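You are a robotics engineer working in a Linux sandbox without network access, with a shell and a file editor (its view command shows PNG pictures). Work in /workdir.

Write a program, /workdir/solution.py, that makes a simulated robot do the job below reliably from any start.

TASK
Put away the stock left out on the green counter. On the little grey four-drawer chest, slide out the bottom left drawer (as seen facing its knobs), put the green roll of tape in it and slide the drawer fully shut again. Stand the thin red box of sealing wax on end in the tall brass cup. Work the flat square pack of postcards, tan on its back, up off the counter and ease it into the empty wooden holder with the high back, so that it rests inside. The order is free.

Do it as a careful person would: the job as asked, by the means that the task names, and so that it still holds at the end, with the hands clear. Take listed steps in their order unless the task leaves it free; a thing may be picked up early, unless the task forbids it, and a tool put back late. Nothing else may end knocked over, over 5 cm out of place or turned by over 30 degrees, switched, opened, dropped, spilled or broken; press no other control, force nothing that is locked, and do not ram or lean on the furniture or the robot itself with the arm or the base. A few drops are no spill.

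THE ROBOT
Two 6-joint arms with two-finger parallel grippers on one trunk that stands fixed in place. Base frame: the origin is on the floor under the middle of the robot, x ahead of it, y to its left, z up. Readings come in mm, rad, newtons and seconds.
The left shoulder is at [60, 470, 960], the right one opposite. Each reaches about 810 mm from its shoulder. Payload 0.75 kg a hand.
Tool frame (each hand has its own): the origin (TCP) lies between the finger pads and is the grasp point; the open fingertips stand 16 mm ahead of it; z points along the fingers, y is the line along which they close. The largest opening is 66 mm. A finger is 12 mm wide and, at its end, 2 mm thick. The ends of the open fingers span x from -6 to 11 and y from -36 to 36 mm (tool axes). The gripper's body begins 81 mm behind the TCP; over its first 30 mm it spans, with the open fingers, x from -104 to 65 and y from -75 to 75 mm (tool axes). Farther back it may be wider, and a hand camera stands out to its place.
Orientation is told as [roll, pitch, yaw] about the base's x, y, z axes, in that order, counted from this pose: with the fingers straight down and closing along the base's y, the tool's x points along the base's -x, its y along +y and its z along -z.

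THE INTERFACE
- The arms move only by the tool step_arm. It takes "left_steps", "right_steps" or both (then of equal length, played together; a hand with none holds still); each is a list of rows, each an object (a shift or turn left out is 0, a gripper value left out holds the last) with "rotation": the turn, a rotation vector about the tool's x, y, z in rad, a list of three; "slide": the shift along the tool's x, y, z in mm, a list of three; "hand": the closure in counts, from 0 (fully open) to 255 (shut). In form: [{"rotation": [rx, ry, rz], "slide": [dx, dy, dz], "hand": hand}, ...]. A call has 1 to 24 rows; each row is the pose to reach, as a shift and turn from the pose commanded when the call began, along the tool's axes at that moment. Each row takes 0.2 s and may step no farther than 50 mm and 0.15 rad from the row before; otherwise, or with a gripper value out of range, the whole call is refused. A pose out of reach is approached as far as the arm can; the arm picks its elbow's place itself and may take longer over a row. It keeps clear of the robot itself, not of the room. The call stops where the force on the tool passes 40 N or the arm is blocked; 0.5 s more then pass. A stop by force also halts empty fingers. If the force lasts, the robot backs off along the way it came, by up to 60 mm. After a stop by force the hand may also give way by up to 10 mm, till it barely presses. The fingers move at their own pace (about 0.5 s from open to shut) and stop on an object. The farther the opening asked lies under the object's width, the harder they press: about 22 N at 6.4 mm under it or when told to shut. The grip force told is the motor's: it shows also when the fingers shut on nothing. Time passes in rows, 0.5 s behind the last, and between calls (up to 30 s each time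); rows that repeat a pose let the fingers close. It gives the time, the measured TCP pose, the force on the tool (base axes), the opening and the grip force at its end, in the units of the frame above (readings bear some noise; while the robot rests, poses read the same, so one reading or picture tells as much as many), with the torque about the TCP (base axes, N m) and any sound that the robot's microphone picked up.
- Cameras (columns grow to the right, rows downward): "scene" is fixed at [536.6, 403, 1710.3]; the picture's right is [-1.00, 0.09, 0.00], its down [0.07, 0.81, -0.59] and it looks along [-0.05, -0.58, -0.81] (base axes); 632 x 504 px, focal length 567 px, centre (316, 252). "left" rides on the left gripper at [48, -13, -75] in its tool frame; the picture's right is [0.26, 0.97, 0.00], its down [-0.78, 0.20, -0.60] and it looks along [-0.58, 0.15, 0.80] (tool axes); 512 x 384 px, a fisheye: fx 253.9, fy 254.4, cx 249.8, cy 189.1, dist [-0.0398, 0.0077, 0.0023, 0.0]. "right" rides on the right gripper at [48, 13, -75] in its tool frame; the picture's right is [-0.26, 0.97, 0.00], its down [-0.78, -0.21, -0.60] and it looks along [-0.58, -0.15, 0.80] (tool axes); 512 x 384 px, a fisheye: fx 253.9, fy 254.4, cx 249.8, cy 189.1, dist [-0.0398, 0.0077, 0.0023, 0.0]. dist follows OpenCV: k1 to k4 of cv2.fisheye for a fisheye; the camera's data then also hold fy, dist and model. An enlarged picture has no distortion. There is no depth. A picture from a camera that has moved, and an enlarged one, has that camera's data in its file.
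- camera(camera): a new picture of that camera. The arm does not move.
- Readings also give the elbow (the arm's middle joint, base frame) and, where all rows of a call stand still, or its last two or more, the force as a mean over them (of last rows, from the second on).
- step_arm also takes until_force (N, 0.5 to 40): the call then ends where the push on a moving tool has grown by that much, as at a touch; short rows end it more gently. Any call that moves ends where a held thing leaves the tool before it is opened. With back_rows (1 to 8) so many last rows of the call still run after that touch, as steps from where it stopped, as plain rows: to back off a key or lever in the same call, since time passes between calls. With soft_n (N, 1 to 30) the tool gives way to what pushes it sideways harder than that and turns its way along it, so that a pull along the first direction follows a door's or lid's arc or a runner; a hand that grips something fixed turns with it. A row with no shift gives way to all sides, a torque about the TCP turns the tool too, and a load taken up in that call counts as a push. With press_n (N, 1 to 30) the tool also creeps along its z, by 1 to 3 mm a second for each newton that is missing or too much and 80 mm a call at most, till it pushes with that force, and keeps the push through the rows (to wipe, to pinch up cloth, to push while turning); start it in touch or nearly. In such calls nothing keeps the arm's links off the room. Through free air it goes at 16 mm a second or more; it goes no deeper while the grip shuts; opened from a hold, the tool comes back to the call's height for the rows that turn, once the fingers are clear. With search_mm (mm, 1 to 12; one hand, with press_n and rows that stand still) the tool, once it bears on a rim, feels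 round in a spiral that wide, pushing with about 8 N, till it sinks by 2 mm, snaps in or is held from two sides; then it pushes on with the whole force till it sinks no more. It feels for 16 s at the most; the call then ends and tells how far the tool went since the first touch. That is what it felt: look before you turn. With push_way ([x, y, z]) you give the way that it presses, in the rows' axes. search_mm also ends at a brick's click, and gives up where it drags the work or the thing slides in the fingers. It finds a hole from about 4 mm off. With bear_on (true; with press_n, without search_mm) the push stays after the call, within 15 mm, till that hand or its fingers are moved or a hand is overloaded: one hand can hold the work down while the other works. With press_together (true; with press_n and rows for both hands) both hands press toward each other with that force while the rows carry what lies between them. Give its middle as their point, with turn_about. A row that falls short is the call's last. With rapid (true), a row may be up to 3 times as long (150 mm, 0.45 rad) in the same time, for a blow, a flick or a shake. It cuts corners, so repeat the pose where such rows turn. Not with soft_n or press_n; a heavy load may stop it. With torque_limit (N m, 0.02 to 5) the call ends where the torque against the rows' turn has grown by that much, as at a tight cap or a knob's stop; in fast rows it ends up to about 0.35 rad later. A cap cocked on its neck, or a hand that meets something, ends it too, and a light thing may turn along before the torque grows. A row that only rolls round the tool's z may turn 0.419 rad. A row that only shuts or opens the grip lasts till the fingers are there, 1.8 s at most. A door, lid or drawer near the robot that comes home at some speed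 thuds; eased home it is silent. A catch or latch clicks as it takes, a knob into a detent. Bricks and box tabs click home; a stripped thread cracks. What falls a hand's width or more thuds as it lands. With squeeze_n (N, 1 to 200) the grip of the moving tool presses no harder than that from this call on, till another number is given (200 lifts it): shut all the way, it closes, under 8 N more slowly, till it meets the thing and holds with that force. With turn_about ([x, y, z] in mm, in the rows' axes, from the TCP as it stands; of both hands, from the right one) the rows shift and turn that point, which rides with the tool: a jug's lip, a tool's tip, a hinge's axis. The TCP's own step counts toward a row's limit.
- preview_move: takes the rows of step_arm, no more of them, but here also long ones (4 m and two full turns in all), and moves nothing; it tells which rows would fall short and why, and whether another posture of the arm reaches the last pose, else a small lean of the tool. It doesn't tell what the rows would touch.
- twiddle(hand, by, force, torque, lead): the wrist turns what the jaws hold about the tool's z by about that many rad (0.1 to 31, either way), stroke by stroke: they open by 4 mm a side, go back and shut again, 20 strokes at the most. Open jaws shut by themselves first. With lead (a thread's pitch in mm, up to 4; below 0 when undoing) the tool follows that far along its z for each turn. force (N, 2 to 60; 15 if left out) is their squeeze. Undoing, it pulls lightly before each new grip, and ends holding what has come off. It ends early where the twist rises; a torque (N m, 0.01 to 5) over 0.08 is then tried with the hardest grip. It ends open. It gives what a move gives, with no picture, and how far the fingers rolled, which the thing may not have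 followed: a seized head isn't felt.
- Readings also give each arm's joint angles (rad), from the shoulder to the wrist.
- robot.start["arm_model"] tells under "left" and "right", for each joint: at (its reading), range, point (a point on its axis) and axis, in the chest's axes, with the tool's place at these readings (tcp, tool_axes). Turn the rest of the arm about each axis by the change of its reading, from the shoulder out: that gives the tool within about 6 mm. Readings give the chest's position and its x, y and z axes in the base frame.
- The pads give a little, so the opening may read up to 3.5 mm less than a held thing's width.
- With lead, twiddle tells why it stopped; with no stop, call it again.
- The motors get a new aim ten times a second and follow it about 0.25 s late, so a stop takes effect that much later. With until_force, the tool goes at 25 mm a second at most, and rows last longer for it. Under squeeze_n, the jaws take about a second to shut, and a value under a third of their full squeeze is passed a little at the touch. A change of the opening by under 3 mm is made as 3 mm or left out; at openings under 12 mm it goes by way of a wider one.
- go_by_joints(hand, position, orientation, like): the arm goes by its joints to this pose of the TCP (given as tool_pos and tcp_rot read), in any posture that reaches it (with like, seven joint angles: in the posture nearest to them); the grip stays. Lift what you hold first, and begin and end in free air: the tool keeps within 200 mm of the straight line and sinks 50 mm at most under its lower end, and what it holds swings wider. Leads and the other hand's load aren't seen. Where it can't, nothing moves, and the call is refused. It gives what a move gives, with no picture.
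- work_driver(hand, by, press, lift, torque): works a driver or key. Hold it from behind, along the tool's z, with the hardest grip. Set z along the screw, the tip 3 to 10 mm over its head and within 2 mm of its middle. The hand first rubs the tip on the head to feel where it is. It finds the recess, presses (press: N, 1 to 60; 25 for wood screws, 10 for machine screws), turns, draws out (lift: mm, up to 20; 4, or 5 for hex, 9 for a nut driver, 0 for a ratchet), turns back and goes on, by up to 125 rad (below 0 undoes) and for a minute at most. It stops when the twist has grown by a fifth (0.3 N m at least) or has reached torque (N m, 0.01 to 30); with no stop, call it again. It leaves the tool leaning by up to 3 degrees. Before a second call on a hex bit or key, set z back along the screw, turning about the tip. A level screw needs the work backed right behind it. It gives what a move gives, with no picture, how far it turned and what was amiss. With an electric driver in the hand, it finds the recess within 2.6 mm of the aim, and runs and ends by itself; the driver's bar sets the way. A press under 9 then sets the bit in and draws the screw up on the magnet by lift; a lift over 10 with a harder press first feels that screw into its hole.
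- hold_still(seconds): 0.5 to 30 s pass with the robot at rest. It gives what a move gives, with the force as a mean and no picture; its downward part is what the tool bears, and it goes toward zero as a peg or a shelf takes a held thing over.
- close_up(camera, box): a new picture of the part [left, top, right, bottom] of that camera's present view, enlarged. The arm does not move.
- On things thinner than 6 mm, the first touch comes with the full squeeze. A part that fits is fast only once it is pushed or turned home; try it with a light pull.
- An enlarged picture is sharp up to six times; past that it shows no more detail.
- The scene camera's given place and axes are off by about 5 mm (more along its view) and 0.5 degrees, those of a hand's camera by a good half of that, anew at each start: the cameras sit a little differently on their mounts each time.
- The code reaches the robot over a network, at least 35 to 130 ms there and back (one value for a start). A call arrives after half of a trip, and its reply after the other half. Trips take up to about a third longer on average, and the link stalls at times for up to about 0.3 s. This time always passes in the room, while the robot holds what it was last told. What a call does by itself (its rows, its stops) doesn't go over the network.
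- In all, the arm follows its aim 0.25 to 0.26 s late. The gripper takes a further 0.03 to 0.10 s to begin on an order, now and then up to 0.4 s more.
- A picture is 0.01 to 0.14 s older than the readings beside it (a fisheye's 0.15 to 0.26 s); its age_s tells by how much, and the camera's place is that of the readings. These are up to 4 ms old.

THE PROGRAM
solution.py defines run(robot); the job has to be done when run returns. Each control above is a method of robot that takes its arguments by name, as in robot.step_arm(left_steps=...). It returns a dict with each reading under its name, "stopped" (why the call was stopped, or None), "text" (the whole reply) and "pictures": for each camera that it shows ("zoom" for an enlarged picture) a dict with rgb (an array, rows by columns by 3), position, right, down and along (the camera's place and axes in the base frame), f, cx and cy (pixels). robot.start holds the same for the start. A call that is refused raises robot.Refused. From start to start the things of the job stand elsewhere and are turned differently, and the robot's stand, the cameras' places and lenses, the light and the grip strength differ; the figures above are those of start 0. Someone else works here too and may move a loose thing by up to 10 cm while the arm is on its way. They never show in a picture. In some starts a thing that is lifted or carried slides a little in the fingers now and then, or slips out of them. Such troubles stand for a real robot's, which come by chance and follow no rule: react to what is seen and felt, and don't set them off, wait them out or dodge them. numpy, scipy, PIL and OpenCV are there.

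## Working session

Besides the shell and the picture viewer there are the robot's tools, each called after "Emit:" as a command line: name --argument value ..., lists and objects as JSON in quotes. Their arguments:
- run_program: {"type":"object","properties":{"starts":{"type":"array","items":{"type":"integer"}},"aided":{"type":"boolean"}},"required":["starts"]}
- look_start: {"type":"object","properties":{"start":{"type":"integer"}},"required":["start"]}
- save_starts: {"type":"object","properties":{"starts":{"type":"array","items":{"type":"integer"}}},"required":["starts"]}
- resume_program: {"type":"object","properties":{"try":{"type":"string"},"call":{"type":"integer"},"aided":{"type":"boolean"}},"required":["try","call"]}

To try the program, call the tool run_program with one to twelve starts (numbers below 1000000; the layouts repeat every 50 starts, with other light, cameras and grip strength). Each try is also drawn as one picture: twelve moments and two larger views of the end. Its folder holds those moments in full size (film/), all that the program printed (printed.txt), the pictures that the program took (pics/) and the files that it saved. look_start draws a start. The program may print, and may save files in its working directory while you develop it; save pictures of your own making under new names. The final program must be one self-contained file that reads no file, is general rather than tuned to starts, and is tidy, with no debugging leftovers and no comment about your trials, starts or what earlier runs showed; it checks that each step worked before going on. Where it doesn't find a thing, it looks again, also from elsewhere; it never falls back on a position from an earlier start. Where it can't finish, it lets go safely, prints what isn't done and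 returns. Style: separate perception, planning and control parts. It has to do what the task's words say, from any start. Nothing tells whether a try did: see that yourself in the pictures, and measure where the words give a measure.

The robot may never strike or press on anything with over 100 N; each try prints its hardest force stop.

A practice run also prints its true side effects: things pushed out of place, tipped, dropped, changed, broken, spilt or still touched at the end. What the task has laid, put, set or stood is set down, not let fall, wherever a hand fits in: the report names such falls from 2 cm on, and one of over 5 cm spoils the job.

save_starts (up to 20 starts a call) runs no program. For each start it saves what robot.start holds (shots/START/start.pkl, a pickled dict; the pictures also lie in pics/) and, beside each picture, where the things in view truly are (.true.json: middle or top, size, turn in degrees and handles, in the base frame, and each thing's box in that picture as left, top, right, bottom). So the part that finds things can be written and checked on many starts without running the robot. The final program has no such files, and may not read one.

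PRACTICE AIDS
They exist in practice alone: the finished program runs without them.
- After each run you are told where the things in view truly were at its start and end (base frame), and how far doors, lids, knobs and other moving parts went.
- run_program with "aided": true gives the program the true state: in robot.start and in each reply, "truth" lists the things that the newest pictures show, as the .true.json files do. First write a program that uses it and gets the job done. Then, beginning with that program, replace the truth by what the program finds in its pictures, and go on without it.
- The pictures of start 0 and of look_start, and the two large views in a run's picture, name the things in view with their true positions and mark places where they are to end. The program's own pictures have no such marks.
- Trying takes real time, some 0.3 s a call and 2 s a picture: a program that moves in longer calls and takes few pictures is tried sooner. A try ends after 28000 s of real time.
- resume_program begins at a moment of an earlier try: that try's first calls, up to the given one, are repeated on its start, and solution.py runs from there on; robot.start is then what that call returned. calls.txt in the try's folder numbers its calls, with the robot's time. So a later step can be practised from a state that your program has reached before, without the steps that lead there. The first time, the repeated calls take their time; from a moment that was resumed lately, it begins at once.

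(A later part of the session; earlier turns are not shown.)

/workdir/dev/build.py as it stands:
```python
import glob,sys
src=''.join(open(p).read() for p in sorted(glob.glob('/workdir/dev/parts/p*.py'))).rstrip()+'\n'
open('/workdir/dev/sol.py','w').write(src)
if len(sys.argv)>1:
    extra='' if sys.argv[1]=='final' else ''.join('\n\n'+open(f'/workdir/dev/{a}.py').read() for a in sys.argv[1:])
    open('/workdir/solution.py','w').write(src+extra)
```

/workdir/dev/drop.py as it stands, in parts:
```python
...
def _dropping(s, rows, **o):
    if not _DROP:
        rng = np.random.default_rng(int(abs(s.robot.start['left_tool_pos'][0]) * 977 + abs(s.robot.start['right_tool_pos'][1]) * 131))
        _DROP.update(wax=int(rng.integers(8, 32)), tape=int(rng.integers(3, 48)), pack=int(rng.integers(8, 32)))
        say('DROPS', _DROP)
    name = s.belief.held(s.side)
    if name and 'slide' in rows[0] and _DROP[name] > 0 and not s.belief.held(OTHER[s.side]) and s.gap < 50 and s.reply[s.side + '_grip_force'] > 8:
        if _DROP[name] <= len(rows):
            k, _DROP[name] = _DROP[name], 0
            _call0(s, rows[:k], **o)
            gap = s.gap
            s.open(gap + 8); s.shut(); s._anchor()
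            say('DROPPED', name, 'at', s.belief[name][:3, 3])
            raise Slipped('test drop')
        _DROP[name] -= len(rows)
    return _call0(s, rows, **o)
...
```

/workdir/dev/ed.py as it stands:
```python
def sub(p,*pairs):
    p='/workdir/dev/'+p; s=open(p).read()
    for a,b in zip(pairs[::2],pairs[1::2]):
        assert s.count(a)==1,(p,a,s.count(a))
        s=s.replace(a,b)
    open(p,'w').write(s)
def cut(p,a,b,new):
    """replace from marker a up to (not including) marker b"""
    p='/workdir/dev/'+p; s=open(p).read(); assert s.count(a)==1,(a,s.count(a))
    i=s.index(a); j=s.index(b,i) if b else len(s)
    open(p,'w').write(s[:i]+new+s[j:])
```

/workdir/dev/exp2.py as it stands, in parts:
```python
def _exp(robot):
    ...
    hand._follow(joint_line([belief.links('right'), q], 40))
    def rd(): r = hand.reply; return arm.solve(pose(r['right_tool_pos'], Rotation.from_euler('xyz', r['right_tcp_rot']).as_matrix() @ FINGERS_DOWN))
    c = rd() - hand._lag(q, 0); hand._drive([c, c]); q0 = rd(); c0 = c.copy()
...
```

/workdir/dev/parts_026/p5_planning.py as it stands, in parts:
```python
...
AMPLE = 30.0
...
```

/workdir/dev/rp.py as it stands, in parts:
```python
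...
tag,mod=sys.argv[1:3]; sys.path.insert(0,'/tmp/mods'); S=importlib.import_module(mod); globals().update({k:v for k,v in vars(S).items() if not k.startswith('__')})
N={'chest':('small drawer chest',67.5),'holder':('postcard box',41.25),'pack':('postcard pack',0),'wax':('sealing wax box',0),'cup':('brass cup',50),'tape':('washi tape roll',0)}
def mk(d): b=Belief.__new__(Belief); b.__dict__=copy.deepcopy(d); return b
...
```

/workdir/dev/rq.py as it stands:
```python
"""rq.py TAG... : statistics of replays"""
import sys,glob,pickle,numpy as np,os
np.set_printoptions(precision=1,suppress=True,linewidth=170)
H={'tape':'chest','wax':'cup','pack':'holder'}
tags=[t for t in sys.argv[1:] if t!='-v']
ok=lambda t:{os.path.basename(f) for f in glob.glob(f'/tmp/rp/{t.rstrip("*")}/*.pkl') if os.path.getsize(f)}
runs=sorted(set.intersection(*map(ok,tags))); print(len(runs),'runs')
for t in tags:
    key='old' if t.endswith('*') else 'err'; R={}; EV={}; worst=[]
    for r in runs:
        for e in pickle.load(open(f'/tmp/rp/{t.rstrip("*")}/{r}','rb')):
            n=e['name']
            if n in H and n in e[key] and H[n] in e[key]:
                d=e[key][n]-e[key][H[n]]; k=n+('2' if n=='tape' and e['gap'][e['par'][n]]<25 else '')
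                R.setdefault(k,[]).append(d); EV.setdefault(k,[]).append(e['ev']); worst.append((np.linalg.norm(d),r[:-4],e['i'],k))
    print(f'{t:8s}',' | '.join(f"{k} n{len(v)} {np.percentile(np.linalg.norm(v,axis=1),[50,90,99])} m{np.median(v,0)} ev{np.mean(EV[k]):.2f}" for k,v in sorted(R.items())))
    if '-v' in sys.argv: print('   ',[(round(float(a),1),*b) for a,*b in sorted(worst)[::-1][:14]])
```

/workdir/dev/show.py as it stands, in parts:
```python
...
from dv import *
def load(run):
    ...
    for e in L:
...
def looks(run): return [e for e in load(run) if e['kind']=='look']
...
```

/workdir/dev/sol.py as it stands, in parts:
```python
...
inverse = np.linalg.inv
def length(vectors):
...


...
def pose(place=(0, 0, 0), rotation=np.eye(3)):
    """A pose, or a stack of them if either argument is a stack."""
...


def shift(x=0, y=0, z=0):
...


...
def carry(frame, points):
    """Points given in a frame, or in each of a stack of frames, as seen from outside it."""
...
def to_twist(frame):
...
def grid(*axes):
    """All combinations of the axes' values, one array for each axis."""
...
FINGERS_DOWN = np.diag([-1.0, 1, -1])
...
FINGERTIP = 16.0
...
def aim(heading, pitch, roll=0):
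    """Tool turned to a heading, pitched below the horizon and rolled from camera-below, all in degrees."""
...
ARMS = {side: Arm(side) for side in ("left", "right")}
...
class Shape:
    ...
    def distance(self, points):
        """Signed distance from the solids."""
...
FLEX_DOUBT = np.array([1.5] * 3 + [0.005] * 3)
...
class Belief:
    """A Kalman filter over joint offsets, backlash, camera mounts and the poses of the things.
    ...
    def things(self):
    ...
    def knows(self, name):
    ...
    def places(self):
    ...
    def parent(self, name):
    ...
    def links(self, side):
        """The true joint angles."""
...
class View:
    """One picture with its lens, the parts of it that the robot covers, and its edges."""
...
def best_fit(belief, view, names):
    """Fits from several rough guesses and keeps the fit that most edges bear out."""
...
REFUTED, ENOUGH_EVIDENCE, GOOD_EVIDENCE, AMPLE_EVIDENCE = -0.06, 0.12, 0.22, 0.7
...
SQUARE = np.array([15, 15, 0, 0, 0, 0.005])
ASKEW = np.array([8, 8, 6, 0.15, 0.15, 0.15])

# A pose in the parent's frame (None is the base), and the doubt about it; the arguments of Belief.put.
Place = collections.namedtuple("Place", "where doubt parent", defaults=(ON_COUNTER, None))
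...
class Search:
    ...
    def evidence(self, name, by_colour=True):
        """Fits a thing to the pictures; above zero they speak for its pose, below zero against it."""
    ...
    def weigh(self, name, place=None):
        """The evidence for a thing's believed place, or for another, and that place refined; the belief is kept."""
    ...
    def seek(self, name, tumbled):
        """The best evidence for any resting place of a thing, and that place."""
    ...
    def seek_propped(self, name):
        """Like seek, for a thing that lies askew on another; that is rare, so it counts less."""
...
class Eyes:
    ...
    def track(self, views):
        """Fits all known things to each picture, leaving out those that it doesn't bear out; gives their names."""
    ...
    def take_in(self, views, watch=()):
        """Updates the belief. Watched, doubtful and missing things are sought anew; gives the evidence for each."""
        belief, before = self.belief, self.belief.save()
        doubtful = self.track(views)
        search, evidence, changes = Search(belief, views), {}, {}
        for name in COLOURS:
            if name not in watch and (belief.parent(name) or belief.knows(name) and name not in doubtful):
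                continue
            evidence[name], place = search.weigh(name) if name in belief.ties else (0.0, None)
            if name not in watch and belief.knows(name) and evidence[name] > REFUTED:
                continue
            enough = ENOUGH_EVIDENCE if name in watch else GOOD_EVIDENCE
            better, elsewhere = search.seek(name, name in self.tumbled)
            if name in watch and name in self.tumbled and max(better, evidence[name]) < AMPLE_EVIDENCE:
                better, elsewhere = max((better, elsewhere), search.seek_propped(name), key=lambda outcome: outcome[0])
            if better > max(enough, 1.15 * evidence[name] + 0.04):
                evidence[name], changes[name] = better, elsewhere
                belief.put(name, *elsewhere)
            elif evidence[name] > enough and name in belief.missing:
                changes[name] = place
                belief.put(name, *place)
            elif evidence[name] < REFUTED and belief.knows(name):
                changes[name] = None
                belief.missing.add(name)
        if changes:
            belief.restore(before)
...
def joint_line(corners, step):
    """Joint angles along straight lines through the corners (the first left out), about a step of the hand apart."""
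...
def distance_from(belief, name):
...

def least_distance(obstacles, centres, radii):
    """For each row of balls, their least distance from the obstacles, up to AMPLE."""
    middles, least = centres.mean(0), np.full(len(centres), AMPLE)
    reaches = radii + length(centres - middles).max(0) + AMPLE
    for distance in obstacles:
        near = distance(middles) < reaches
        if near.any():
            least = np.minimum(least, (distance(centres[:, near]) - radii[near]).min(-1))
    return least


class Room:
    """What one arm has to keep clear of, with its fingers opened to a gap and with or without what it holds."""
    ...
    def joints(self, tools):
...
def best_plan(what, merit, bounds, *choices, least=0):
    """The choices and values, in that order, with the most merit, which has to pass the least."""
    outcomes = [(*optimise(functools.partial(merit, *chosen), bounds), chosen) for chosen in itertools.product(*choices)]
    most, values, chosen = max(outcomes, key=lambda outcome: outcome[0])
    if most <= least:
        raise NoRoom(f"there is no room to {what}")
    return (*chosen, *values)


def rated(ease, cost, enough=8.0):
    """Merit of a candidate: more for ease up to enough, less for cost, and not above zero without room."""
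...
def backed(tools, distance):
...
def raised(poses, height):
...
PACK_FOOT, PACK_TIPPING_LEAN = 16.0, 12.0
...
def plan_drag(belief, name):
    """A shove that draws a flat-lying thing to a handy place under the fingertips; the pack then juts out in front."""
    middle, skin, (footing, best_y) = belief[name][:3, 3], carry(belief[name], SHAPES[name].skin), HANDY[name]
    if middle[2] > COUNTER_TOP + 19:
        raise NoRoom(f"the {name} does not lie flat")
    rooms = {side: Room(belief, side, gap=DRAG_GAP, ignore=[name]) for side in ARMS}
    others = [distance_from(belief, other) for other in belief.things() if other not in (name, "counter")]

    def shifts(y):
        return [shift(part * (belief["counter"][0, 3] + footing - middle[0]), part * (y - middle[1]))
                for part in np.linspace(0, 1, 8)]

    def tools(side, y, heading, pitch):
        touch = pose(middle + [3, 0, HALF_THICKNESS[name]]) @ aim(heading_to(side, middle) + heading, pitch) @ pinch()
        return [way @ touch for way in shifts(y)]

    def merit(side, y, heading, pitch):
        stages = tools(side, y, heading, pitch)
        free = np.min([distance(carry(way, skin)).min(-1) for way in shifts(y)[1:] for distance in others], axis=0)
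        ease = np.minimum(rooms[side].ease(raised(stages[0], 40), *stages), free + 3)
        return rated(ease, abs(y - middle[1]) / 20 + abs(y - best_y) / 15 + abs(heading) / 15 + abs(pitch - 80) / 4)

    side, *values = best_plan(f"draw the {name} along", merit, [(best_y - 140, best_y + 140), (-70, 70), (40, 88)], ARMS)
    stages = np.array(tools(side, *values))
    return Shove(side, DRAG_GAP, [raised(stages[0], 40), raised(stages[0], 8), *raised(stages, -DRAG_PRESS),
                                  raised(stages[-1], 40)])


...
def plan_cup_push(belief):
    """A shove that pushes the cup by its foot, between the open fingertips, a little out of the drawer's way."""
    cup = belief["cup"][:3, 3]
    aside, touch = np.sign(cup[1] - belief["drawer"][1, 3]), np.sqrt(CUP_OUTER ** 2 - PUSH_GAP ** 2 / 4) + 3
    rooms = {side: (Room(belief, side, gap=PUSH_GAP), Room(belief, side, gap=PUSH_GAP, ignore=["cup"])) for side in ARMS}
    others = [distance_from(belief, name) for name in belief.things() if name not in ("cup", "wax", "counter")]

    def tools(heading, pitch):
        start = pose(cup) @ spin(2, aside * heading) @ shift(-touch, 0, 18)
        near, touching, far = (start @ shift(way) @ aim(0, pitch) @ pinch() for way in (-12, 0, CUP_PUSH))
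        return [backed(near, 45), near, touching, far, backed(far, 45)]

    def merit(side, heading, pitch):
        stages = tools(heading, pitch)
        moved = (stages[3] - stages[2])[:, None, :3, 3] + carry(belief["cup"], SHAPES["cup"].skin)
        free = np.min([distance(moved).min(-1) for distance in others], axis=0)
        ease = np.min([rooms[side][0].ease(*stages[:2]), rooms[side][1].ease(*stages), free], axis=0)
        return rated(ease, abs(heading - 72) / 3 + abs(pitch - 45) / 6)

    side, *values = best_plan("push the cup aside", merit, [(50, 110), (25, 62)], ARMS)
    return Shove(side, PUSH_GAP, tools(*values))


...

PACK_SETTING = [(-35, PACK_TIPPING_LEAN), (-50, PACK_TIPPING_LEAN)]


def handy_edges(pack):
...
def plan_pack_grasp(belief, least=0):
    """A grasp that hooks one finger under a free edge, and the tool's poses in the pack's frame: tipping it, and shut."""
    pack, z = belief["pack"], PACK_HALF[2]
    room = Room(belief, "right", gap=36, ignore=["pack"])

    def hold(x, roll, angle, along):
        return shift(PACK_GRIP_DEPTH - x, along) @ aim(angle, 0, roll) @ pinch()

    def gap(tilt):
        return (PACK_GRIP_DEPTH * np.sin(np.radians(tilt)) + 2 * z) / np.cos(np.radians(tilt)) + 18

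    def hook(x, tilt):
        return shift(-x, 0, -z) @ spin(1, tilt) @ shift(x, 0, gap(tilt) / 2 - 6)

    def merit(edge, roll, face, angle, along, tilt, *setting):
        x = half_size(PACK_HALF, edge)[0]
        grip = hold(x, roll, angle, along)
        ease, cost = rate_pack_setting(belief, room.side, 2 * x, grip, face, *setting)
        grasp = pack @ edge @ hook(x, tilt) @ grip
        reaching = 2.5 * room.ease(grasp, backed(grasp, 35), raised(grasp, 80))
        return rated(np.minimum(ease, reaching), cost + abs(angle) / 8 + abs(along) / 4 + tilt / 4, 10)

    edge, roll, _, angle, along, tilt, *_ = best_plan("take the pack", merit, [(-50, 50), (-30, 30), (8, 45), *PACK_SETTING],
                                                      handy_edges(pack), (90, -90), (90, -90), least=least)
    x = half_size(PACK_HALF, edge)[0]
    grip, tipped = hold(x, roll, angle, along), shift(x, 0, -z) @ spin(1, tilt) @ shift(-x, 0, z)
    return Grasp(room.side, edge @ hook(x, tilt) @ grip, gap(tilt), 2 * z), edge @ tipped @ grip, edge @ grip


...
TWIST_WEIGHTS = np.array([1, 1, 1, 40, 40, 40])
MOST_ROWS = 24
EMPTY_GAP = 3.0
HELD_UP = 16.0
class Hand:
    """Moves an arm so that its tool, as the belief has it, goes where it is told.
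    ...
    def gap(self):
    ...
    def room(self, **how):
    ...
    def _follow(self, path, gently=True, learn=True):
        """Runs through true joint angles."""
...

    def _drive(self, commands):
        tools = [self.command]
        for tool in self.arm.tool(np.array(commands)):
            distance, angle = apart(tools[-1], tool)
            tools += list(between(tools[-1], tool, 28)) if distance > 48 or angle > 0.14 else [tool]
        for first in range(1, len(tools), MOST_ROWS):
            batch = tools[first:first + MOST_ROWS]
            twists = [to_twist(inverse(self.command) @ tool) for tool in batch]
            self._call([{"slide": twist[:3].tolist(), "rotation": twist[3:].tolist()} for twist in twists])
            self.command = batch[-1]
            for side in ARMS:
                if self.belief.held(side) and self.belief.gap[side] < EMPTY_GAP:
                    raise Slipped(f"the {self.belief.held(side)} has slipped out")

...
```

```bash
cd /workdir/dev; sed -n 128,293p parts/p2*.py
```

```text
        self.boxes = np.r_[self.boxes, [[low, high]]]
        return self

    def line(self, *corners):
        self.lines += [(np.array(a, float), np.array(b, float)) for a, b in zip(corners, corners[1:])]
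        return self

    def frame(self, x0, x1, y0, y1, z):
        return self.line((x0, y0, z), (x1, y0, z), (x1, y1, z), (x0, y1, z), (x0, y0, z))

    def edges(self, low, high):
        for z in (low[2], high[2]):
            self.frame(low[0], high[0], low[1], high[1], z)
        for x, y in itertools.product((low[0], high[0]), (low[1], high[1])):
            self.line((x, y, low[2]), (x, y, high[2]))
        return self

    def block(self, low, high):
        return self.edges(low, high).solid(low, high)

    def knob(self, centre):
        self.knobs.append(centre)
        return self.solid(centre - [2.5, 3, 3], centre + [KNOB_OUT, 3, 3])

    def round_solid(self, middle, inner, outer, bottom, top):
        self.tubes.append((np.array(middle, float), inner, outer, bottom, top))
        return self

    def tube(self, inner, outer, bottom, top):
        self.rings += [(outer, bottom), (outer, top)]
        self.walls.append((outer, bottom, top))
        return self.round_solid((0, 0), inner, outer, bottom, top)

    def painted(self, xs, ys, zs):
        """Marks points that show the thing's own colour from any side."""
        self.paint = np.stack(grid(xs, ys, zs), -1).astype(float)
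        return self

    def outline(self, eye, step):
        """Points on the edges as seen from the eye, hidden ones included, and the edges' directions."""
        points, ways = [], []
        lines = list(self.lines)
        for radius, bottom, top in self.walls:
            if length(eye[:2]) > radius:
                for angle in np.arctan2(eye[1], eye[0]) + np.array([1, -1]) * np.arccos(radius / length(eye[:2])):
                    foot = radius * turn(2, angle)[:, 0]
                    lines.append((foot + bottom * Z, foot + top * Z))
        for a, b in lines:
            count = max(1, int(length(b - a) / step))
            points.append(a + (b - a) * ((np.arange(count) + 0.5) / count)[:, None])
            ways.append(np.tile(unit(b - a), (count, 1)))
        circles = [(z * Z, radius, X, Y) for radius, z in self.rings]
        for centre in self.knobs:
            sight = unit((eye - centre) / KNOB_SQUASH)
            across = unit(np.cross(sight, Z))
            circles.append((centre, KNOB_RADIUS, across * KNOB_SQUASH, np.cross(sight, across) * KNOB_SQUASH))
        for centre, radius, u, v in circles:
            angles = np.linspace(0, 2 * np.pi, max(10, int(6.3 * radius / step)), endpoint=False)[:, None]
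            points.append(centre + radius * (u * np.cos(angles) + v * np.sin(angles)))
            ways.append(v * np.cos(angles) - u * np.sin(angles))
        return np.concatenate(points), np.concatenate(ways)

    def skin(self):
        return self.outline(np.zeros(3), 7)[0]

    def hides(self, points, eye):
        """Which points the solids cover from the eye."""
        sight = eye - points
        sight = np.where(np.abs(sight) < 1e-6, 1e-6, sight)
        a, b = (self.boxes[:, :1] + 0.4 - points) / sight, (self.boxes[:, 1:] - 0.4 - points) / sight
        hidden = (np.maximum(np.minimum(a, b).max(-1), 0) < np.minimum(np.maximum(a, b).min(-1), 1)).any(0)
        square = (sight[:, :2] ** 2).sum(1)
        for middle, inner, outer, bottom, top in self.tubes:
            flat, radii = points[:, :2] - middle, np.array([[inner + 0.6], [outer - 0.6]])
            mixed = (flat * sight[:, :2]).sum(1)
            root = mixed ** 2 - square * ((flat ** 2).sum(1) - radii ** 2)
            along = (np.multiply.outer([1, -1], np.sqrt(np.maximum(root, 0))) - mixed) / square
            z = points[:, 2] + along * sight[:, 2]
            hidden |= ((root > 0) & (along > 0) & (along < 1) & (z > bottom + 0.3) & (z < top - 0.3)).any((0, 1))
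            along = ((bottom + top) / 2 - points[:, 2]) / sight[:, 2]
            radius = length(flat + along[:, None] * sight[:, :2])
            hidden |= (along > 0) & (along < 1) & (radius > radii[0]) & (radius < radii[1])
        return hidden

    def distance(self, points):
        """Signed distance from the solids."""
        excesses = [np.abs(points - (low + high) / 2) - (high - low) / 2 for low, high in self.boxes]
        excesses += [np.stack([np.abs(length(points[..., :2] - middle) - (inner + outer) / 2) - (outer - inner) / 2,
                               np.abs(points[..., 2] - (bottom + top) / 2) - (top - bottom) / 2], -1)
                     for middle, inner, outer, bottom, top in self.tubes]
        excesses += [length(points - centre)[..., None] - KNOB_RADIUS for centre in self.knobs]
        return np.min([length(np.maximum(e, 0)) + np.minimum(e.max(-1), 0) for e in excesses], axis=0)


COUNTER_TOP = 860.0
COUNTER_DEPTH, COUNTER_WIDTH = 550.0, 1300.0
WAX_HALF = np.array([7.0, 54, 23])
PACK_HALF = np.array([52.5, 50, 3.5])
TAPE_INNER, TAPE_OUTER, TAPE_HALF = 14.6, 21.6, 7.5
CUP_INNER, CUP_OUTER, CUP_FLOOR, CUP_HEIGHT = 40.5, 43.0, 4.0, 100.0
HOLDER_HALF, HOLDER_WALL = np.array([62.5, 52.5]), 4.5
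HOLDER_FLOOR, HOLDER_RIM, HOLDER_BACK = 5.0, 30.0, 82.5
CHEST_FRONT = -36.0
KNOB_OUT, KNOB_RADIUS, KNOB_SQUASH = 10.0, 5.8, np.array([0.7, 1, 1])
KNOB = np.array([-KNOB_OUT, 0, 34.5])
DRAWER_SIZE, DRAWER_WALL, DRAWER_FLOOR, DRAWER_RIM, DRAWER_TRAVEL = (66.0, 68.6), 2.0, 8.0, 64.0, 50.0
DRAWER_SHUT = shift(CHEST_FRONT, 38, 0)


def counter_shape():
    """From the top's front right corner: the counter, the wall, the till, the lamp and what else stands there."""
    shape = Shape().frame(0, COUNTER_DEPTH, 0, COUNTER_WIDTH, 0)
    shape.line((100, 940, 2), (440, 940, 2), (440, 940, 82), (100, 940, 82), (100, 940, 2))
    shape.solid((0, 0, -800), (COUNTER_DEPTH, COUNTER_WIDTH, 0)).solid((560, -300, -100), (700, 1500, 900))
    shape.solid((88, 940, 0), (440, 1280, 115)).solid((330, 960, 100), (435, 1260, 215))
    shape.solid((55, 1060, 20), (88, 1170, 70))
    shape.round_solid((373, 120), 0, 85, 0, 35).solid((350, 110, 30), (458, 130, 330))
    shape.solid((220, 110, 330), (458, 130, 456)).round_solid((188, 120), 0, 38, 395, 456)
    shape.round_solid((168, 120), 0, 60, 345, 395).round_solid((160, 120), 0, 80, 300, 345)
    shape.solid((398, 350, 0), (512, 408, 270))
    return shape.round_solid((487, 480), 0, 42, 0, 70).round_solid((440, 840), 0, 25, 0, 57)


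def chest_shape():
    """From the middle of the footprint, knobs toward -x; the bottom left drawer is a thing of its own."""
    front, back = CHEST_FRONT, -CHEST_FRONT
    shape = Shape().edges((front, -78, 0), (back, 78, 135)).painted((-25, 25), (-60, 0, 60), (30, 110))
    shape.solid((front, -78, 0), (back, 2, 135)).solid((front, -78, 65.5), (back, 78, 135))
    shape.solid((front, 74, 0), (back, 78, 135)).solid((back - 4, -78, 0), (back, 78, 135))
    for y, z in ((-38, 0), (-38, 65.5), (38, 65.5)):
        shape.knob(KNOB + [front, y, z])
    return shape


def drawer_shape():
    """From the foot of the middle of the drawer's face."""
    (x, y), wall, low, high = DRAWER_SIZE, DRAWER_WALL, DRAWER_FLOOR - 3, DRAWER_RIM
    shape = Shape().edges((0, -y / 2, low), (x, y / 2, high)).knob(KNOB)
    shape.solid((0, -y / 2, low), (wall, y / 2, high)).solid((x - wall, -y / 2, low), (x, y / 2, high))
    shape.solid((0, -y / 2, low), (x, wall - y / 2, high)).solid((0, y / 2 - wall, low), (x, y / 2, high))
    return shape.solid((0, -y / 2, low), (x, y / 2, DRAWER_FLOOR))


def holder_shape():
    """From the middle of the footprint, the high back toward +y."""
    (x, y), wall = HOLDER_HALF, HOLDER_WALL
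    shape = Shape().frame(-x, x, -y, y, 0).frame(-x, x, y - wall, y, HOLDER_BACK)
    shape.line((-x, y - wall, HOLDER_RIM), (-x, -y, HOLDER_RIM), (x, -y, HOLDER_RIM), (x, y - wall, HOLDER_RIM))
    for side in (-x, x):
        shape.line((side, -y, 0), (side, -y, HOLDER_RIM)).line((side, y, 0), (side, y, HOLDER_BACK))
        shape.line((side, y - wall, HOLDER_RIM), (side, y - wall, HOLDER_BACK))
    shape.solid((-x, -y, 0), (wall - x, y, HOLDER_RIM)).solid((x - wall, -y, 0), (x, y, HOLDER_RIM))
    shape.solid((-x, -y, 0), (x, wall - y, HOLDER_RIM)).solid((-x, y - wall, 0), (x, y, HOLDER_BACK))
    return shape.solid((-x, -y, 0), (x, y, HOLDER_FLOOR)).painted((-50, -17, 17, 50), (-40, 0, 40), (18,))


def cup_shape():
    shape = Shape().tube(CUP_INNER, CUP_OUTER, 0, CUP_HEIGHT).solid((-30, -30, 0), (30, 30, CUP_FLOOR))
    return shape.painted((-22, 22), (-22, 22), (15, 50, 85))


def tape_shape():
    shape = Shape().tube(TAPE_INNER, TAPE_OUTER, -TAPE_HALF, TAPE_HALF)
    shape.rings += [(TAPE_INNER, -TAPE_HALF), (TAPE_INNER, TAPE_HALF)]
    return shape.painted((-12.8, 12.8), (-12.8, 12.8), (-4, 4))
```

```bash
cd /workdir/dev; cat > /tmp/z.py <<'E'
from show import *
import glob,copy
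np.set_printoptions(precision=1)
f=lambda a:str(np.round(a).astype(int).tolist()).replace(' ','')
for run in ['023_start304','025_start317','025_start329','026_start318','026_start323','026_start314','023_start335']:
    print(run)
    for e in looks(run):
        b=copy.deepcopy(e['before'])
        if e['fn']=='take_in' and b.parent('tape')=='right' and b.gap['right']<25 and len(e['pics'])==2:
            t=e['truth']; o=[]
            def tr(): return f(carry(inverse(b['right']),[t['washi tape roll']['centre']+carry(b['chest'],[[0,0,67.5]])[0]-t['small drawer chest']['centre']])[0])
            o.append(tr())
            for k in (0,3):
                b=copy.deepcopy(e['before']); s=b.blocks['right']; b.cov[s,s]+=np.diag((k*FLEX_DOUBT)**2); w=b['right']
                v=View(*e['pics'][0],b); parts=best_fit(b,v,[n for n in b.places() if n!='tape'])
                o+=['|',tr(),f(to_twist(inverse(w)@b['right'])*[1,1,1,1e3,1e3,1e3]),' '.join(f'{n[:2]}{q.support*100:.0f}' for n,q in parts.items())]
            print('  ',e['i'],*o)
E
./py /tmp/z.py
```

```text
023_start304
   56 [-1,1,25] | [-2,0,24] [1,0,1,-1,4,1] co82 dr76 cu84 | [-2,-1,23] [1,1,2,-2,1,11] co81 dr76 cu83
   58 [-1,-2,28] | [3,-5,28] [-3,3,0,-7,-9,7] co86 ch54 dr76 cu82 wa64 | [3,-5,28] [-3,3,0,-8,-13,8] co86 ch55 dr75 cu85 wa64
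   60 [2,-5,28] | [1,-4,27] [1,-1,1,4,3,-2] co80 ch45 dr21 cu37 wa35 | [-2,-2,26] [3,-3,2,10,4,-4] co79 ch54 dr70 cu90 wa55
   62 [1,-4,28] | [0,-3,26] [1,-1,2,1,0,0] co81 ch48 dr31 cu32 wa30 | [-2,-2,25] [3,-2,3,1,2,-8] co81 ch55 dr65 cu89 wa57
025_start317
   52 [5,-1,26] | [5,-1,26] [0,0,0,1,1,4] co75 | [4,0,23] [1,-1,3,2,-3,12] co82
   54 [3,2,27] | [-1,1,27] [4,1,0,-5,8,7] ch64 dr53 ho70 | [-2,1,27] [5,2,0,2,14,11] ch74 dr42 ho71
   56 [1,-3,27] | [4,-2,25] [-3,-1,2,8,-4,2] co73 ch66 dr68 ho82 cu89 | [3,-2,27] [-3,-1,1,7,-1,5] co60 ch34 dr65 ho65 cu85
   58 [3,0,25] | [2,0,25] [1,0,1,0,2,-1] co68 ch64 dr72 ho86 cu95 | [2,0,24] [1,0,1,-2,3,-2] co70 ch63 dr70 ho86 cu92
025_start329
   47 [3,1,26] | [3,1,26] [0,0,0,0,1,-1] co50 ch57 dr72 cu72 | [2,1,26] [0,0,0,0,1,-5] co51 ch53 dr70 cu70
   60 [5,-2,25] | [5,-2,25] [0,0,0,-1,-1,0] co65 cu63 | [1,0,22] [4,-1,2,4,14,12] co73 cu33
   62 [5,3,25] | [0,7,26] [4,-4,-1,11,7,5] co70 ch75 dr62 ho76 pa62 | [0,7,27] [4,-3,-1,18,10,6] co67 ch75 dr65 ho75 pa63
   64 [1,-3,27] | [1,-2,27] [0,-1,0,2,-5,15] co77 ch60 dr61 cu80 | [3,-3,25] [-2,0,2,4,-5,11] co71 ch51 dr44 cu73
   66 [2,0,25] | [3,-1,25] [0,0,0,0,0,-4] co40 ch56 dr54 | [2,-1,24] [0,0,1,1,4,-16] co79 ch59 dr57
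026_start318
   52 [5,-1,24] | [4,-2,23] [1,1,1,-4,-2,3] co58 dr60 cu57 wa44 | [5,-2,22] [0,1,2,-11,1,18] co60 dr70 cu72 wa71
   54 [3,-3,25] | [8,-6,25] [-4,3,-1,-14,-16,13] co33 ch51 dr67 cu69 | [8,-6,25] [-4,3,-1,-18,-23,14] co33 ch55 dr66 cu75
   56 [11,-5,26] | [13,-4,26] [-3,-1,0,2,3,-3] co73 ch58 dr44 cu74 | [14,-4,26] [-3,-1,0,3,5,-5] co72 ch58 dr45 cu70
   58 [10,-6,26] | [10,-6,26] [1,0,1,6,-1,-4] co69 ch41 dr9 cu20 | [4,1,24] [6,-6,2,1,1,-8] co75 ch49 dr42 cu64
026_start323
   53 [2,0,24] | [2,0,24] [0,0,0,1,0,2] co62 cu66 | [0,1,19] [2,0,4,10,-8,7] co64 cu85
   55 [0,5,29] | [-4,6,30] [3,-1,-1,14,15,-1] co70 ch56 dr39 ho74 cu59 pa73 | [-4,6,28] [3,0,1,29,16,2] co95 ch73 dr35 ho94 cu58 pa80
   57 [-3,5,28] | [-6,3,32] [3,2,-4,-1,4,-2] ch41 dr63 ho80 cu59 pa71 | [-4,2,33] [0,3,-5,3,12,4] ch74 dr63 ho77 cu58 pa74
   59 [-4,2,33] | [-4,1,32] [0,1,1,3,1,-3] ch28 dr28 ho43 cu3 pa90 | [1,0,29] [-5,2,4,3,-4,3] ch66 dr38 ho77 cu89 pa82
026_start314
   48 [4,1,27] | [4,1,27] [0,0,0,2,-1,-2] co78 | [4,0,30] [0,1,-3,2,-1,-4] co80
   50 [-2,2,30] | [-1,1,29] [-1,1,1,2,-2,2] ch76 dr54 ho57 | [-4,2,29] [2,1,0,12,-3,-2] ch65 dr42 ho67
023_start335
   55 [1,0,24] | [1,-1,24] [0,1,0,-2,1,-2] co64 ch41 dr64 cu71 wa70 | [2,-1,24] [0,0,0,-3,0,-7] co66 ch42 dr63 cu73 wa73
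   57 [3,-4,27] | [4,-4,26] [0,0,1,-1,3,-3] co62 ch61 dr69 | [4,-4,26] [-1,0,1,-1,4,-3] co64 ch61 dr69
```

```bash
cd /workdir/dev; cat > /tmp/z.py <<'E'
from show import *
np.set_printoptions(precision=1)
for run,rng in (('026_start318',range(183,196)),('023_start304',None),('025_start329',None)):
    L=load(run); print(run)
    if rng is None:
        k=[i for i,e in enumerate(L) if e['kind']=='look' and e['i']=={'023_start304':58,'025_start329':62}[run]][0]; n=[e['n'] for e in L[:k] if e['kind']=='call'][-1]; rng=range(n-2,n+5)
    for e in L:
        if e['kind']=='call' and e['n'] in rng:
            r=e['r']; st=e['kw'].get('right_steps')
            print(' ',e['n'],e['call'],r.get('clock'),r.get('right_tool_pos'),r.get('right_tcp_rot'),len(st) if st else '',np.array(st[-1].get('slide',0))-st[-2].get('slide',0) if st and len(st)>1 else '')
        if e['kind']=='look' and e['fn']!='locate' and L[L.index(e)-1 if 0 else [id(x) for x in L].index(id(e))-1].get('n') in rng: print('     ages',[(c,p.get('age_s')) for c,p in e['pics']])
E
./py /tmp/z.py
```

```text
026_start318
  183 close_up None None None  
     ages [('right', 0.219), ('scene', 0.089)]
  184 step_arm 288.9 [557.4, -40.4, 981.3] [-0.438, -0.431, 1.59] 15 [  2.5 -15.5  -4.4]
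  185 camera None None None  
  186 close_up None None None  
     ages [('right', 0.247), ('scene', 0.084)]
  187 step_arm 301.0 [579.2, -49.1, 983.0] [-0.608, -0.422, 1.923] 7 [ 22.1 -26.    9.2]
  188 camera None None None  
  189 close_up None None None  
     ages [('right', 0.216), ('scene', 0.11)]
  190 step_arm 304.2 [582.2, -49.7, 970.2] [-0.602, -0.429, 1.92] 4 [1.7 0.3 2.5]
  191 step_arm 305.4 [584.6, -49.3, 973.2] [-0.621, -0.424, 1.929] 3 [-3.  -3.5 -4.5]
  192 camera None None None  
  193 close_up None None None  
     ages [('right', 0.23), ('scene', 0.056)]
  194 step_arm 309.1 [593.4, -46.7, 944.0] [-0.618, -0.436, 1.93] 8 [1.9 1.  3.3]
  195 step_arm 311.1 [596.4, -47.2, 945.6] [-0.621, -0.438, 1.93] 4 0
023_start304
  197 step_arm 346.8 [460.2, -44.6, 971.5] [-0.505, -0.403, 1.583] 1 
  198 camera None None None  
  199 close_up None None None  
     ages [('right', 0.196), ('scene', 0.02)]
  200 step_arm 362.0 [470.1, -38.2, 974.2] [-0.464, -0.353, 1.602] 3 [-2.6 -3.2  1.2]
  201 camera None None None  
  202 close_up None None None  
     ages [('right', 0.211), ('scene', 0.035)]
  203 step_arm 365.3 [475.3, -39.6, 962.1] [-0.459, -0.354, 1.601] 4 [ 1.3 -0.5  2.9]
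025_start329
  201 step_arm 336.3 [459.5, -49.7, 976.2] [0.307, 0.391, -1.925] 23 [26.5 18.2 -5.4]
  202 camera None None None  
  203 close_up None None None  
     ages [('right', 0.21), ('scene', 0.101)]
  204 step_arm 353.8 [467.8, -31.7, 983.2] [-0.066, -0.489, 0.747] 24 [-2.3  3.5  2.5]
  205 step_arm 354.6 [471.3, -34.4, 981.1] [-0.148, -0.472, 0.876] 1 
  206 camera None None None  
  207 close_up None None None  
     ages [('right', 0.205), ('scene', 0.12)]
```

```bash
cd /workdir/dev; cat > /tmp/z.py <<'E'
from show import *
import glob
np.set_printoptions(precision=2)
D=[]
for run in sorted(glob.glob('/workdir/runs/026*')):
    L=load(run.split('/')[-1]); last=None
    for e in L:
        if e['kind']=='call' and e['call']=='step_arm': last=e
        if e['kind']=='look' and e['fn']=='take_in' and last and e['pics'][0][0] in ARMS and e['pics'][0][0]+'_steps' in last['kw']:
            s=e['pics'][0][0]; st=last['kw'][s+'_steps']; r=last['r']; p=e['pics'][0][1]
            if 'slide' not in st[-1] or len(st)<2: continue
            T=pose(r[s+'_tool_pos'],Rotation.from_euler('xyz',r[s+'_tcp_rot']).as_matrix()@FINGERS_DOWN)
            loc=carry(inverse(T),[p['position']])[0]
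            D.append((run,s,length(np.array(st[-1]['slide'])-st[-2]['slide']),loc)); last=None
out=[]
for run,s in {d[:2] for d in D}:
    X=[d for d in D if d[:2]==(run,s)]; m=np.median([d[3] for d in X],0); out+=[(d[2],length(d[3]-m)) for d in X]
out=np.array(out)
for a,b in ((0,3),(3,6),(6,12),(12,20),(20,60)):
    k=(out[:,0]>=a)&(out[:,0]<b); print(a,b,k.sum(),np.percentile(out[k,1],[50,90,100]))
E
./py /tmp/z.py; python3 rq.py m0 m1
```

```text
0 3 99 [0.52 0.98 1.38]
3 6 155 [0.53 0.94 2.76]
6 12 35 [0.73 1.1  2.37]
12 20 71 [0.61 1.04 1.49]
20 60 71 [0.63 0.92 1.36]
3 runs
m0       pack n15 [1.9 3.2 3.9] m[-0.6  0.7 -0.5] ev0.51 | tape n8 [2.4 2.7 2.9] m[-1.4  0.3 -1.5] ev0.42 | tape2 n13 [1.6 8.9 9.2] m[-0.8  0.   0.3] ev0.34 | wax n23 [1.4 2.7 3.2] m[-0.7  0.1 -0. ] ev0.48
m1       pack n15 [1.6 2.7 3.5] m[-0.5  0.9 -0.7] ev0.51 | tape n8 [2.1 2.7 3.2] m[-1.2  0.5 -1.3] ev0.49 | tape2 n13 [1.5 7.6 8.4] m[-0.4  0.4  0.6] ev0.36 | wax n23 [1.2 2.1 2.4] m[-0.5  0.1 -0.3] ev0.50
```

```bash
cd /workdir/dev; cat > exp4.py <<'E'
def run(robot):
    b=Belief(robot.start); h=Hand(robot,b,'right'); extra=[0]
    old=robot.step_arm
    class R:
        start=robot.start; Refused=robot.Refused
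        def step_arm(s,right_steps,**k): return old(right_steps=right_steps+right_steps[-1:]*extra[0],**k)
    h.robot=R()
    A=shift(330,-250,1100)@aim(10,60); B=shift(450,-100,1080)@aim(30,55,-40)
    def go(T,g):
        r=Room(b,'right'); h._follow(joint_line([b.links('right'),r.joints(T)],40),gently=g)
    go(A,False)
    for g in (False,True):
      for n in (0,1,2,3):
        extra[0]=n; o=[]
        for T in (B,A):
            go(T,g); p0=h.reply['right_tool_pos']
            p=robot.camera(camera='right')['pictures']['right']; r=robot.hold_still(seconds=2); q=robot.camera(camera='right')['pictures']['right']
            a,c=(cv2.cvtColor(np.asarray(x['rgb']),cv2.COLOR_RGB2GRAY) for x in (p,q))
            pts=cv2.goodFeaturesToTrack(a[:190],80,.02,8); nx,ok,_=cv2.calcOpticalFlowPyrLK(a,c,pts,None)
            o.append((round(float(np.median(length((nx-pts)[ok[:,0]>0,0]))),2),round(float(length(np.array(p0)-r['right_tool_pos'])),1),p['age_s']))
        print(g,n,o)
E
python3 build.py exp4
```

```text
(no output)
```

Emit:
run_program --starts '[318]' --aided true

```text
start 318: the program ran to its end; ended at 104 s after 66 calls; force stops 0; side effects: none; picture: runs/027_start318/film.png
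truly, at the start (base frame, mm): third small drawer middle [647.0, -32.0, 888.0], slid to 0.0 (shut 0.0, open 50.0); washi tape roll middle [396.0, 96.0, 867.0], turned -140.0 degrees; third small drawer tray top [647.0, -32.0, 868.0], turned -90.0 degrees; sealing wax box middle [563.0, 240.0, 883.0], turned -104.0 degrees; brass cup top [513.0, 78.0, 864.0], turned 166.0 degrees; postcard pack middle [362.0, -209.0, 863.0], turned -90.0 degrees; postcard box top [513.0, -289.0, 865.0], turned 117.0 degrees; brass cup middle [513.0, 78.0, 910.0], turned 166.0 degrees; postcard box middle [513.0, -289.0, 901.0], turned 117.0 degrees; second small drawer middle [647.0, -108.0, 953.0], slid to 0.0 (shut 0.0, open 50.0); cash key middle [551.0, 347.0, 965.0], slid to -0.0 (shut 0.0, open 3.0); first small drawer middle [647.0, -32.0, 953.0], slid to 0.0 (shut 0.0, open 50.0); small drawer chest middle [650.0, -70.0, 927.0], turned -90.0 degrees; fourth small drawer middle [647.0, -108.0, 888.0], slid to 0.0 (shut 0.0, open 50.0); three key middle [551.0, 392.0, 965.0], slid to -0.0 (shut 0.0, open 3.0)
truly, at the end (base frame, mm): third small drawer middle [647.0, -32.0, 888.0], slid to 0.0 (shut 0.0, open 50.0); washi tape roll middle [396.0, 96.0, 867.0], turned -140.0 degrees; third small drawer tray top [647.0, -32.0, 868.0], turned -90.0 degrees; sealing wax box middle [563.0, 240.0, 883.0], turned -104.0 degrees; brass cup top [513.0, 78.0, 864.0], turned 166.0 degrees; postcard pack middle [362.0, -209.0, 863.0], turned -90.0 degrees; postcard box top [513.0, -289.0, 865.0], turned 117.0 degrees; postcard box middle [513.0, -289.0, 901.0], turned 117.0 degrees; brass cup middle [513.0, 78.0, 910.0], turned 166.0 degrees; second small drawer middle [647.0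, -108.0, 953.0], slid to 0.0 (shut 0.0, open 50.0); fourth small drawer middle [647.0, -108.0, 888.0], slid to 0.0 (shut 0.0, open 50.0); spray bottle trigger middle [743.0, -250.0, 1085.0], turned to -0.0 degrees (shut 0.0, open 20.0); small drawer chest middle [650.0, -70.0, 927.0], turned -90.0 degrees; first small drawer middle [647.0, -32.0, 953.0], slid to 0.0 (shut 0.0, open 50.0); cash key middle [551.0, 347.0, 965.0], slid to -0.0 (shut 0.0, open 3.0); desk lamp middle [601.0, -510.0, 1088.0], turned -90.0 degrees
truly, parts that move: third small drawer slides from 0 (shut) to 50 (open) mm: 0 at the start, 0 to 0 on the way, 0 at the end; second small drawer slides from 0 (shut) to 50 (open) mm: 0 at the start, 0 to 0 on the way, 0 at the end; cash key slides from 0 (shut) to 3 (open) mm: -0 at the start, -0 to -0 on the way, -0 at the end; first small drawer slides from 0 (shut) to 50 (open) mm: 0 at the start, 0 to 0 on the way, 0 at the end; fourth small drawer slides from 0 (shut) to 50 (open) mm: 0 at the start, 0 to 0 on the way, 0 at the end; three key slides from 0 (shut) to 3 (open) mm: -0 at the start, -0 to -0 on the way, -0 at the end; spray bottle trigger turns from 0 (shut) to 20 (open) degrees: -0 at the start, -0 to -0 on the way, -0 at the end
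False 0 [(6.75, 1.9, 0.237), (2.49, 1.3, 0.216)]
False 1 [(0.92, 0.8, 0.222), (0.61, 0.7, 0.215)]
False 2 [(0.42, 0.6, 0.247), (0.42, 0.5, 0.239)]
False 3 [(0.67, 0.7, 0.23), (0.4, 0.7, 0.235)]
True 0 [(3.34, 1.4, 0.229), (0.91, 1.2, 0.243)]
True 1 [(0.66, 0.8, 0.216), (1.08, 0.6, 0.247)]
True 2 [(0.52, 0.6, 0.219), (0.56, 0.5, 0.222)]
True 3 [(0.26, 0.5, 0.22), (0.32, 0.6, 0.229)]
```

```bash
cd /workdir/dev; pkill -f rp.py
for f in /workdir/runs/02[2-6]*/out.txt; do grep -A14 "== reach pack" $f >/dev/null; awk '/== peel_pack/{p=1;n=0} p&&/^   gap/{printf "%s%s",$2,(n?" ":"/"); n++; if(n==2)p=0}' $f; done; echo
cat > /tmp/e.py <<'E'
from ed import *
sub('parts/p7_control.py','MOST_ROWS = 24\n','MOST_ROWS, SETTLING_ROWS = 24, 3\n',
'''    def _drive(self, commands):
        tools = [self.command]
''','''    def _drive(self, commands):
        """Sends the commands and lets the arm settle, for a hand camera's picture is older than the readings."""
        tools = [self.command]
''','''        for first in range(1, len(tools), MOST_ROWS):
''','''        tools += tools[-1:] * SETTLING_ROWS
        for first in range(1, len(tools), MOST_ROWS):
''')
sub('parts/p5_planning.py','most, values, chosen = max(outcomes, key=lambda outcome: outcome[0])','most, values, chosen = max(outcomes, key=lambda outcome: outcome[0], default=(least, (), ()))')
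sub('parts/p4_search.py','''ASKEW = np.array([8, 8, 6, 0.15, 0.15, 0.15])
''','''ASKEW = np.array([8, 8, 6, 0.15, 0.15, 0.15])
BUMPED = np.array([6, 6, 0.2, 0.002, 0.002, 0.06])
''','''            if name not in watch and belief.knows(name) and evidence[name] > REFUTED:
                continue
            enough = ENOUGH_EVIDENCE if name in watch else GOOD_EVIDENCE
            better, elsewhere = search.seek(name, name in self.tumbled)
            if name in watch and name in self.tumbled and max(better, evidence[name]) < AMPLE_EVIDENCE:
                better, elsewhere = max((better, elsewhere), search.seek_propped(name), key=lambda outcome: outcome[0])
            if better > max(enough, 1.15 * evidence[name] + 0.04):
''','''            enough = ENOUGH_EVIDENCE if name in watch else GOOD_EVIDENCE
            better, elsewhere = self._rival(search, name, evidence[name], name in watch)
            if better > max(enough, 1.15 * evidence[name] + 0.04):
''','''            self.track(views)
        return evidence
''','''            self.track(views)
        return evidence

    def _rival(self, search, name, evidence, watched):
        """The best other place for a thing, and its evidence; the more reason there is, the wider it is sought."""
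        belief, tumbled, rivals = self.belief, watched and name in self.tumbled, []
        if belief.knows(name) and not belief.parent(name):
            bumped, place = search.weigh(name, Place(belief[name], BUMPED))
            rivals.append((bumped - ENOUGH_EVIDENCE, place))
        if watched or not belief.knows(name) or evidence < REFUTED:
            rivals.append(search.seek(name, tumbled))
        if tumbled and max(evidence, rivals[-1][0]) < AMPLE_EVIDENCE:
            rivals.append(search.seek_propped(name))
        return max(rivals, key=lambda rival: rival[0])
''')
sub('parts/p6_plans.py','''    room = Room(belief, "right", gap=36, ignore=["pack"])

''','''    room, others = Room(belief, "right", gap=36, ignore=["pack"]), distance_from_all(belief, but=["pack"])

''','''        reaching = 2.5 * room.ease(grasp, backed(grasp, 35), raised(grasp, 80))
        return rated(np.minimum(ease, reaching), cost''','''        reaching = 2.5 * np.minimum(room.ease(grasp, backed(grasp, 35), raised(grasp, 80)), others(carry(grasp, JAWS)))
        return rated(np.minimum(ease, reaching), cost''',
'''PACK_SETTING = [(-35, PACK_TIPPING_LEAN), (-50, PACK_TIPPING_LEAN)]
''','''PACK_SETTING = [(-35, PACK_TIPPING_LEAN), (-50, PACK_TIPPING_LEAN)]
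JAWS = np.stack(grid([3.5], np.arange(-16, 17, 4), [FINGERTIP]), -1)
''','''    others = [distance_from(belief, other) for other in belief.things() if other not in (name, "counter")]
''','''    others = distance_from_all(belief, but=[name])
''','''        free = np.min([distance(carry(way, skin)).min(-1) for way in shifts(y)[1:] for distance in others], axis=0)
''','''        free = np.min([others(carry(way, skin)) for way in shifts(y)[1:]], axis=0)
''','''    others = [distance_from(belief, name) for name in belief.things() if name not in ("cup", "wax", "counter")]
''','''    others = distance_from_all(belief, but=["cup", "wax"])
''','''        free = np.min([distance(moved).min(-1) for distance in others], axis=0)
        ease = np.min([rooms[side][0].ease(*stages[:2]), rooms[side][1].ease(*stages), free], axis=0)
''','''        ease = np.min([rooms[side][0].ease(*stages[:2]), rooms[side][1].ease(*stages), others(moved)], axis=0)
''')
sub('parts/p5_planning.py','''def least_distance(''','''def distance_from_all(belief, but):
    """A function that gives, for each row of points, their least distance from the things that stand on the counter."""
    distances = [distance_from(belief, name) for name in belief.things() if name not in ("counter", *but)]
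    return lambda points: np.min([distance(points).min(-1) for distance in distances], axis=0)


def least_distance(''')
E
./py /tmp/e.py; python3 build.py harness main; cp sol.py /tmp/mods/m2.py; grep -n "def carry" -A4 parts/p1*; grep -n "^class \|^import\|^from" parts/p1*; cat pl.py | head -30
```

```text
18.5/6.6 14.7/6.6 15.9/9.3 16.4/5.9 14.9/6.1 18.6/6.5 19.1/6.2 15.3/5.8 15.2/6.2 16.6/6.2 16.6/6.1 15.8/5.7 12.6/5.9 32.6/0.0 10.7/11.1 14.8/5.7 15.1/5.7 16.9/6.0 17.1/5.8 15.6/6.3 20.8/6.0 34.4/0.0 21.7/6.5 14.7/6.0 16.5/5.7 16.0/5.7 16.8/5.7 13.0/6.0 14.1/6.0 14.4/5.7 12.9/6.1 15.5/6.2 15.3/6.0 20.5/6.2 16.5/6.0 14.0/5.8 14.4/5.9 15.9/5.9 16.4/6.0 15.6/8.6 17.0/5.7 25.4/5.7 14.1/6.0 16.2/6.0 16.4/5.9 7.3/6.6 15.6/6.0 14.9/6.0 18.5/6.2 26.6/6.7 15.6/5.7 20.7/11.0 15.0/5.7 15.2/5.8 15.6/5.8 16.5/5.7 8.6/5.7 17.5/5.9 17.2/5.9 15.4/5.7 13.6/6.0 15.0/6.8 17.4/6.4 11.9/6.1 
75:def carry(frame, points):
76-    """Points given in a frame, or in each of a stack of frames, as seen from outside it."""
77-    return np.asarray(points, float) @ np.swapaxes(frame[..., :3, :3], -1, -2) + frame[..., None, :3, 3]
78-
79-
6:import collections
7:import contextlib
8:import functools
9:import itertools
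11:import cv2
12:import numpy as np
13:from scipy.spatial.transform import Rotation
16:class Setback(Exception):
20:class NoRoom(Setback):
24:class Slipped(Setback):
28:class NotFound(Setback):
"""pl.py wax|pack|tape|drag starts... : offline plans on true layouts"""
from dv import *
import sol
REP=[]
_bp=sol.best_plan
def bp(what,merit,bounds,*ch,**kw):
    t0=time.time()
    try: v=_bp(what,merit,bounds,*ch,**kw)
    except Setback: REP.append(f'FAIL({what})'); raise
    m=merit(*v[:len(ch)],*np.array(v[len(ch):])[:,None])[0]
    REP.append(f"{what.split()[0]}:{m:.0f} {[x if isinstance(x,str) else round(float(x)) for x in v if not isinstance(x,np.ndarray)]}".replace(', ',',').replace("'",'')); return v
sol.best_plan=bp
def rest(b,side): n=len(REP); b.motors[side]=ARMS[side].solve(plan_rest(b,side)); del REP[n:]
def world(s):
    b=Belief(start(s))
    for k,P in true_poses(truth(s)).items(): b.put(k,P)
    if not b.knows('cup'): b.put('cup',pickle.load(open(f'/workdir/dev/cache/{s}.pkl','rb'))['cup'])
    b.put('drawer',DRAWER_SHUT,[.3]*6,'chest')
    for side in ARMS: rest(b,side)
    REP.clear(); return b
def take(b,name,g,grip=None):
    grip=g.grip if grip is None else grip
    b.motors[g.side]=ARMS[g.side].solve(raised(b[name]@g.grip,40)); b.gap[g.side]=g.width; b.put(name,inverse(grip),[1]*6,g.side)
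def relay(b,name,g):
    take(b,name,g); T=plan_put_down(b,g.side); b.put(name,T@inverse(g.grip)); rest(b,g.side)
def wax(b):
    try: g=plan_wax_grasp(b,GOOD_MERIT)
    except NoRoom:
        try: relay(b,'wax',plan_wax_lift(b))
        except NoRoom: pass
```

```bash
cd /workdir/dev; cat > /tmp/e.py <<'E'
from ed import *
sub('parts/p5_planning.py','for distance in distances], axis=0)','for distance in distances], axis=0, initial=AMPLE)')
E
./py /tmp/e.py; python3 build.py harness main
for f in /workdir/runs/02[2-6]*/out.txt; do awk -v f=$f '/== peel_pack/{p=1;n=0} p&&/^   gap/{g[n]=$2; n++; if(n==2){p=0; if(g[1]>7.5||g[1]<3)print f,NR,g[0],g[1]}}' $f; done; ./py pl.py pack 0 1 2 | cut -c1-200
```

```text
/workdir/runs/022_start132/out.txt 209 15.9 9.3
/workdir/runs/023_start300/out.txt 379 32.6 0.0
/workdir/runs/023_start300/out.txt 516 10.7 11.1
/workdir/runs/023_start313/out.txt 327 34.4 0.0
/workdir/runs/025_start305/out.txt 330 15.6 8.6
/workdir/runs/026_start309/out.txt 358 20.7 11.0
0 take:95 [90,90,-39,0,26,-11,-8] stand:103 [90,-10,6]
1 take:107 [-90,-90,8,-1,31,12,12] stand:111 [-90,12,12]
2 take:101 [90,-90,-19,0,32,1,-4] stand:106 [-90,2,-3]
```

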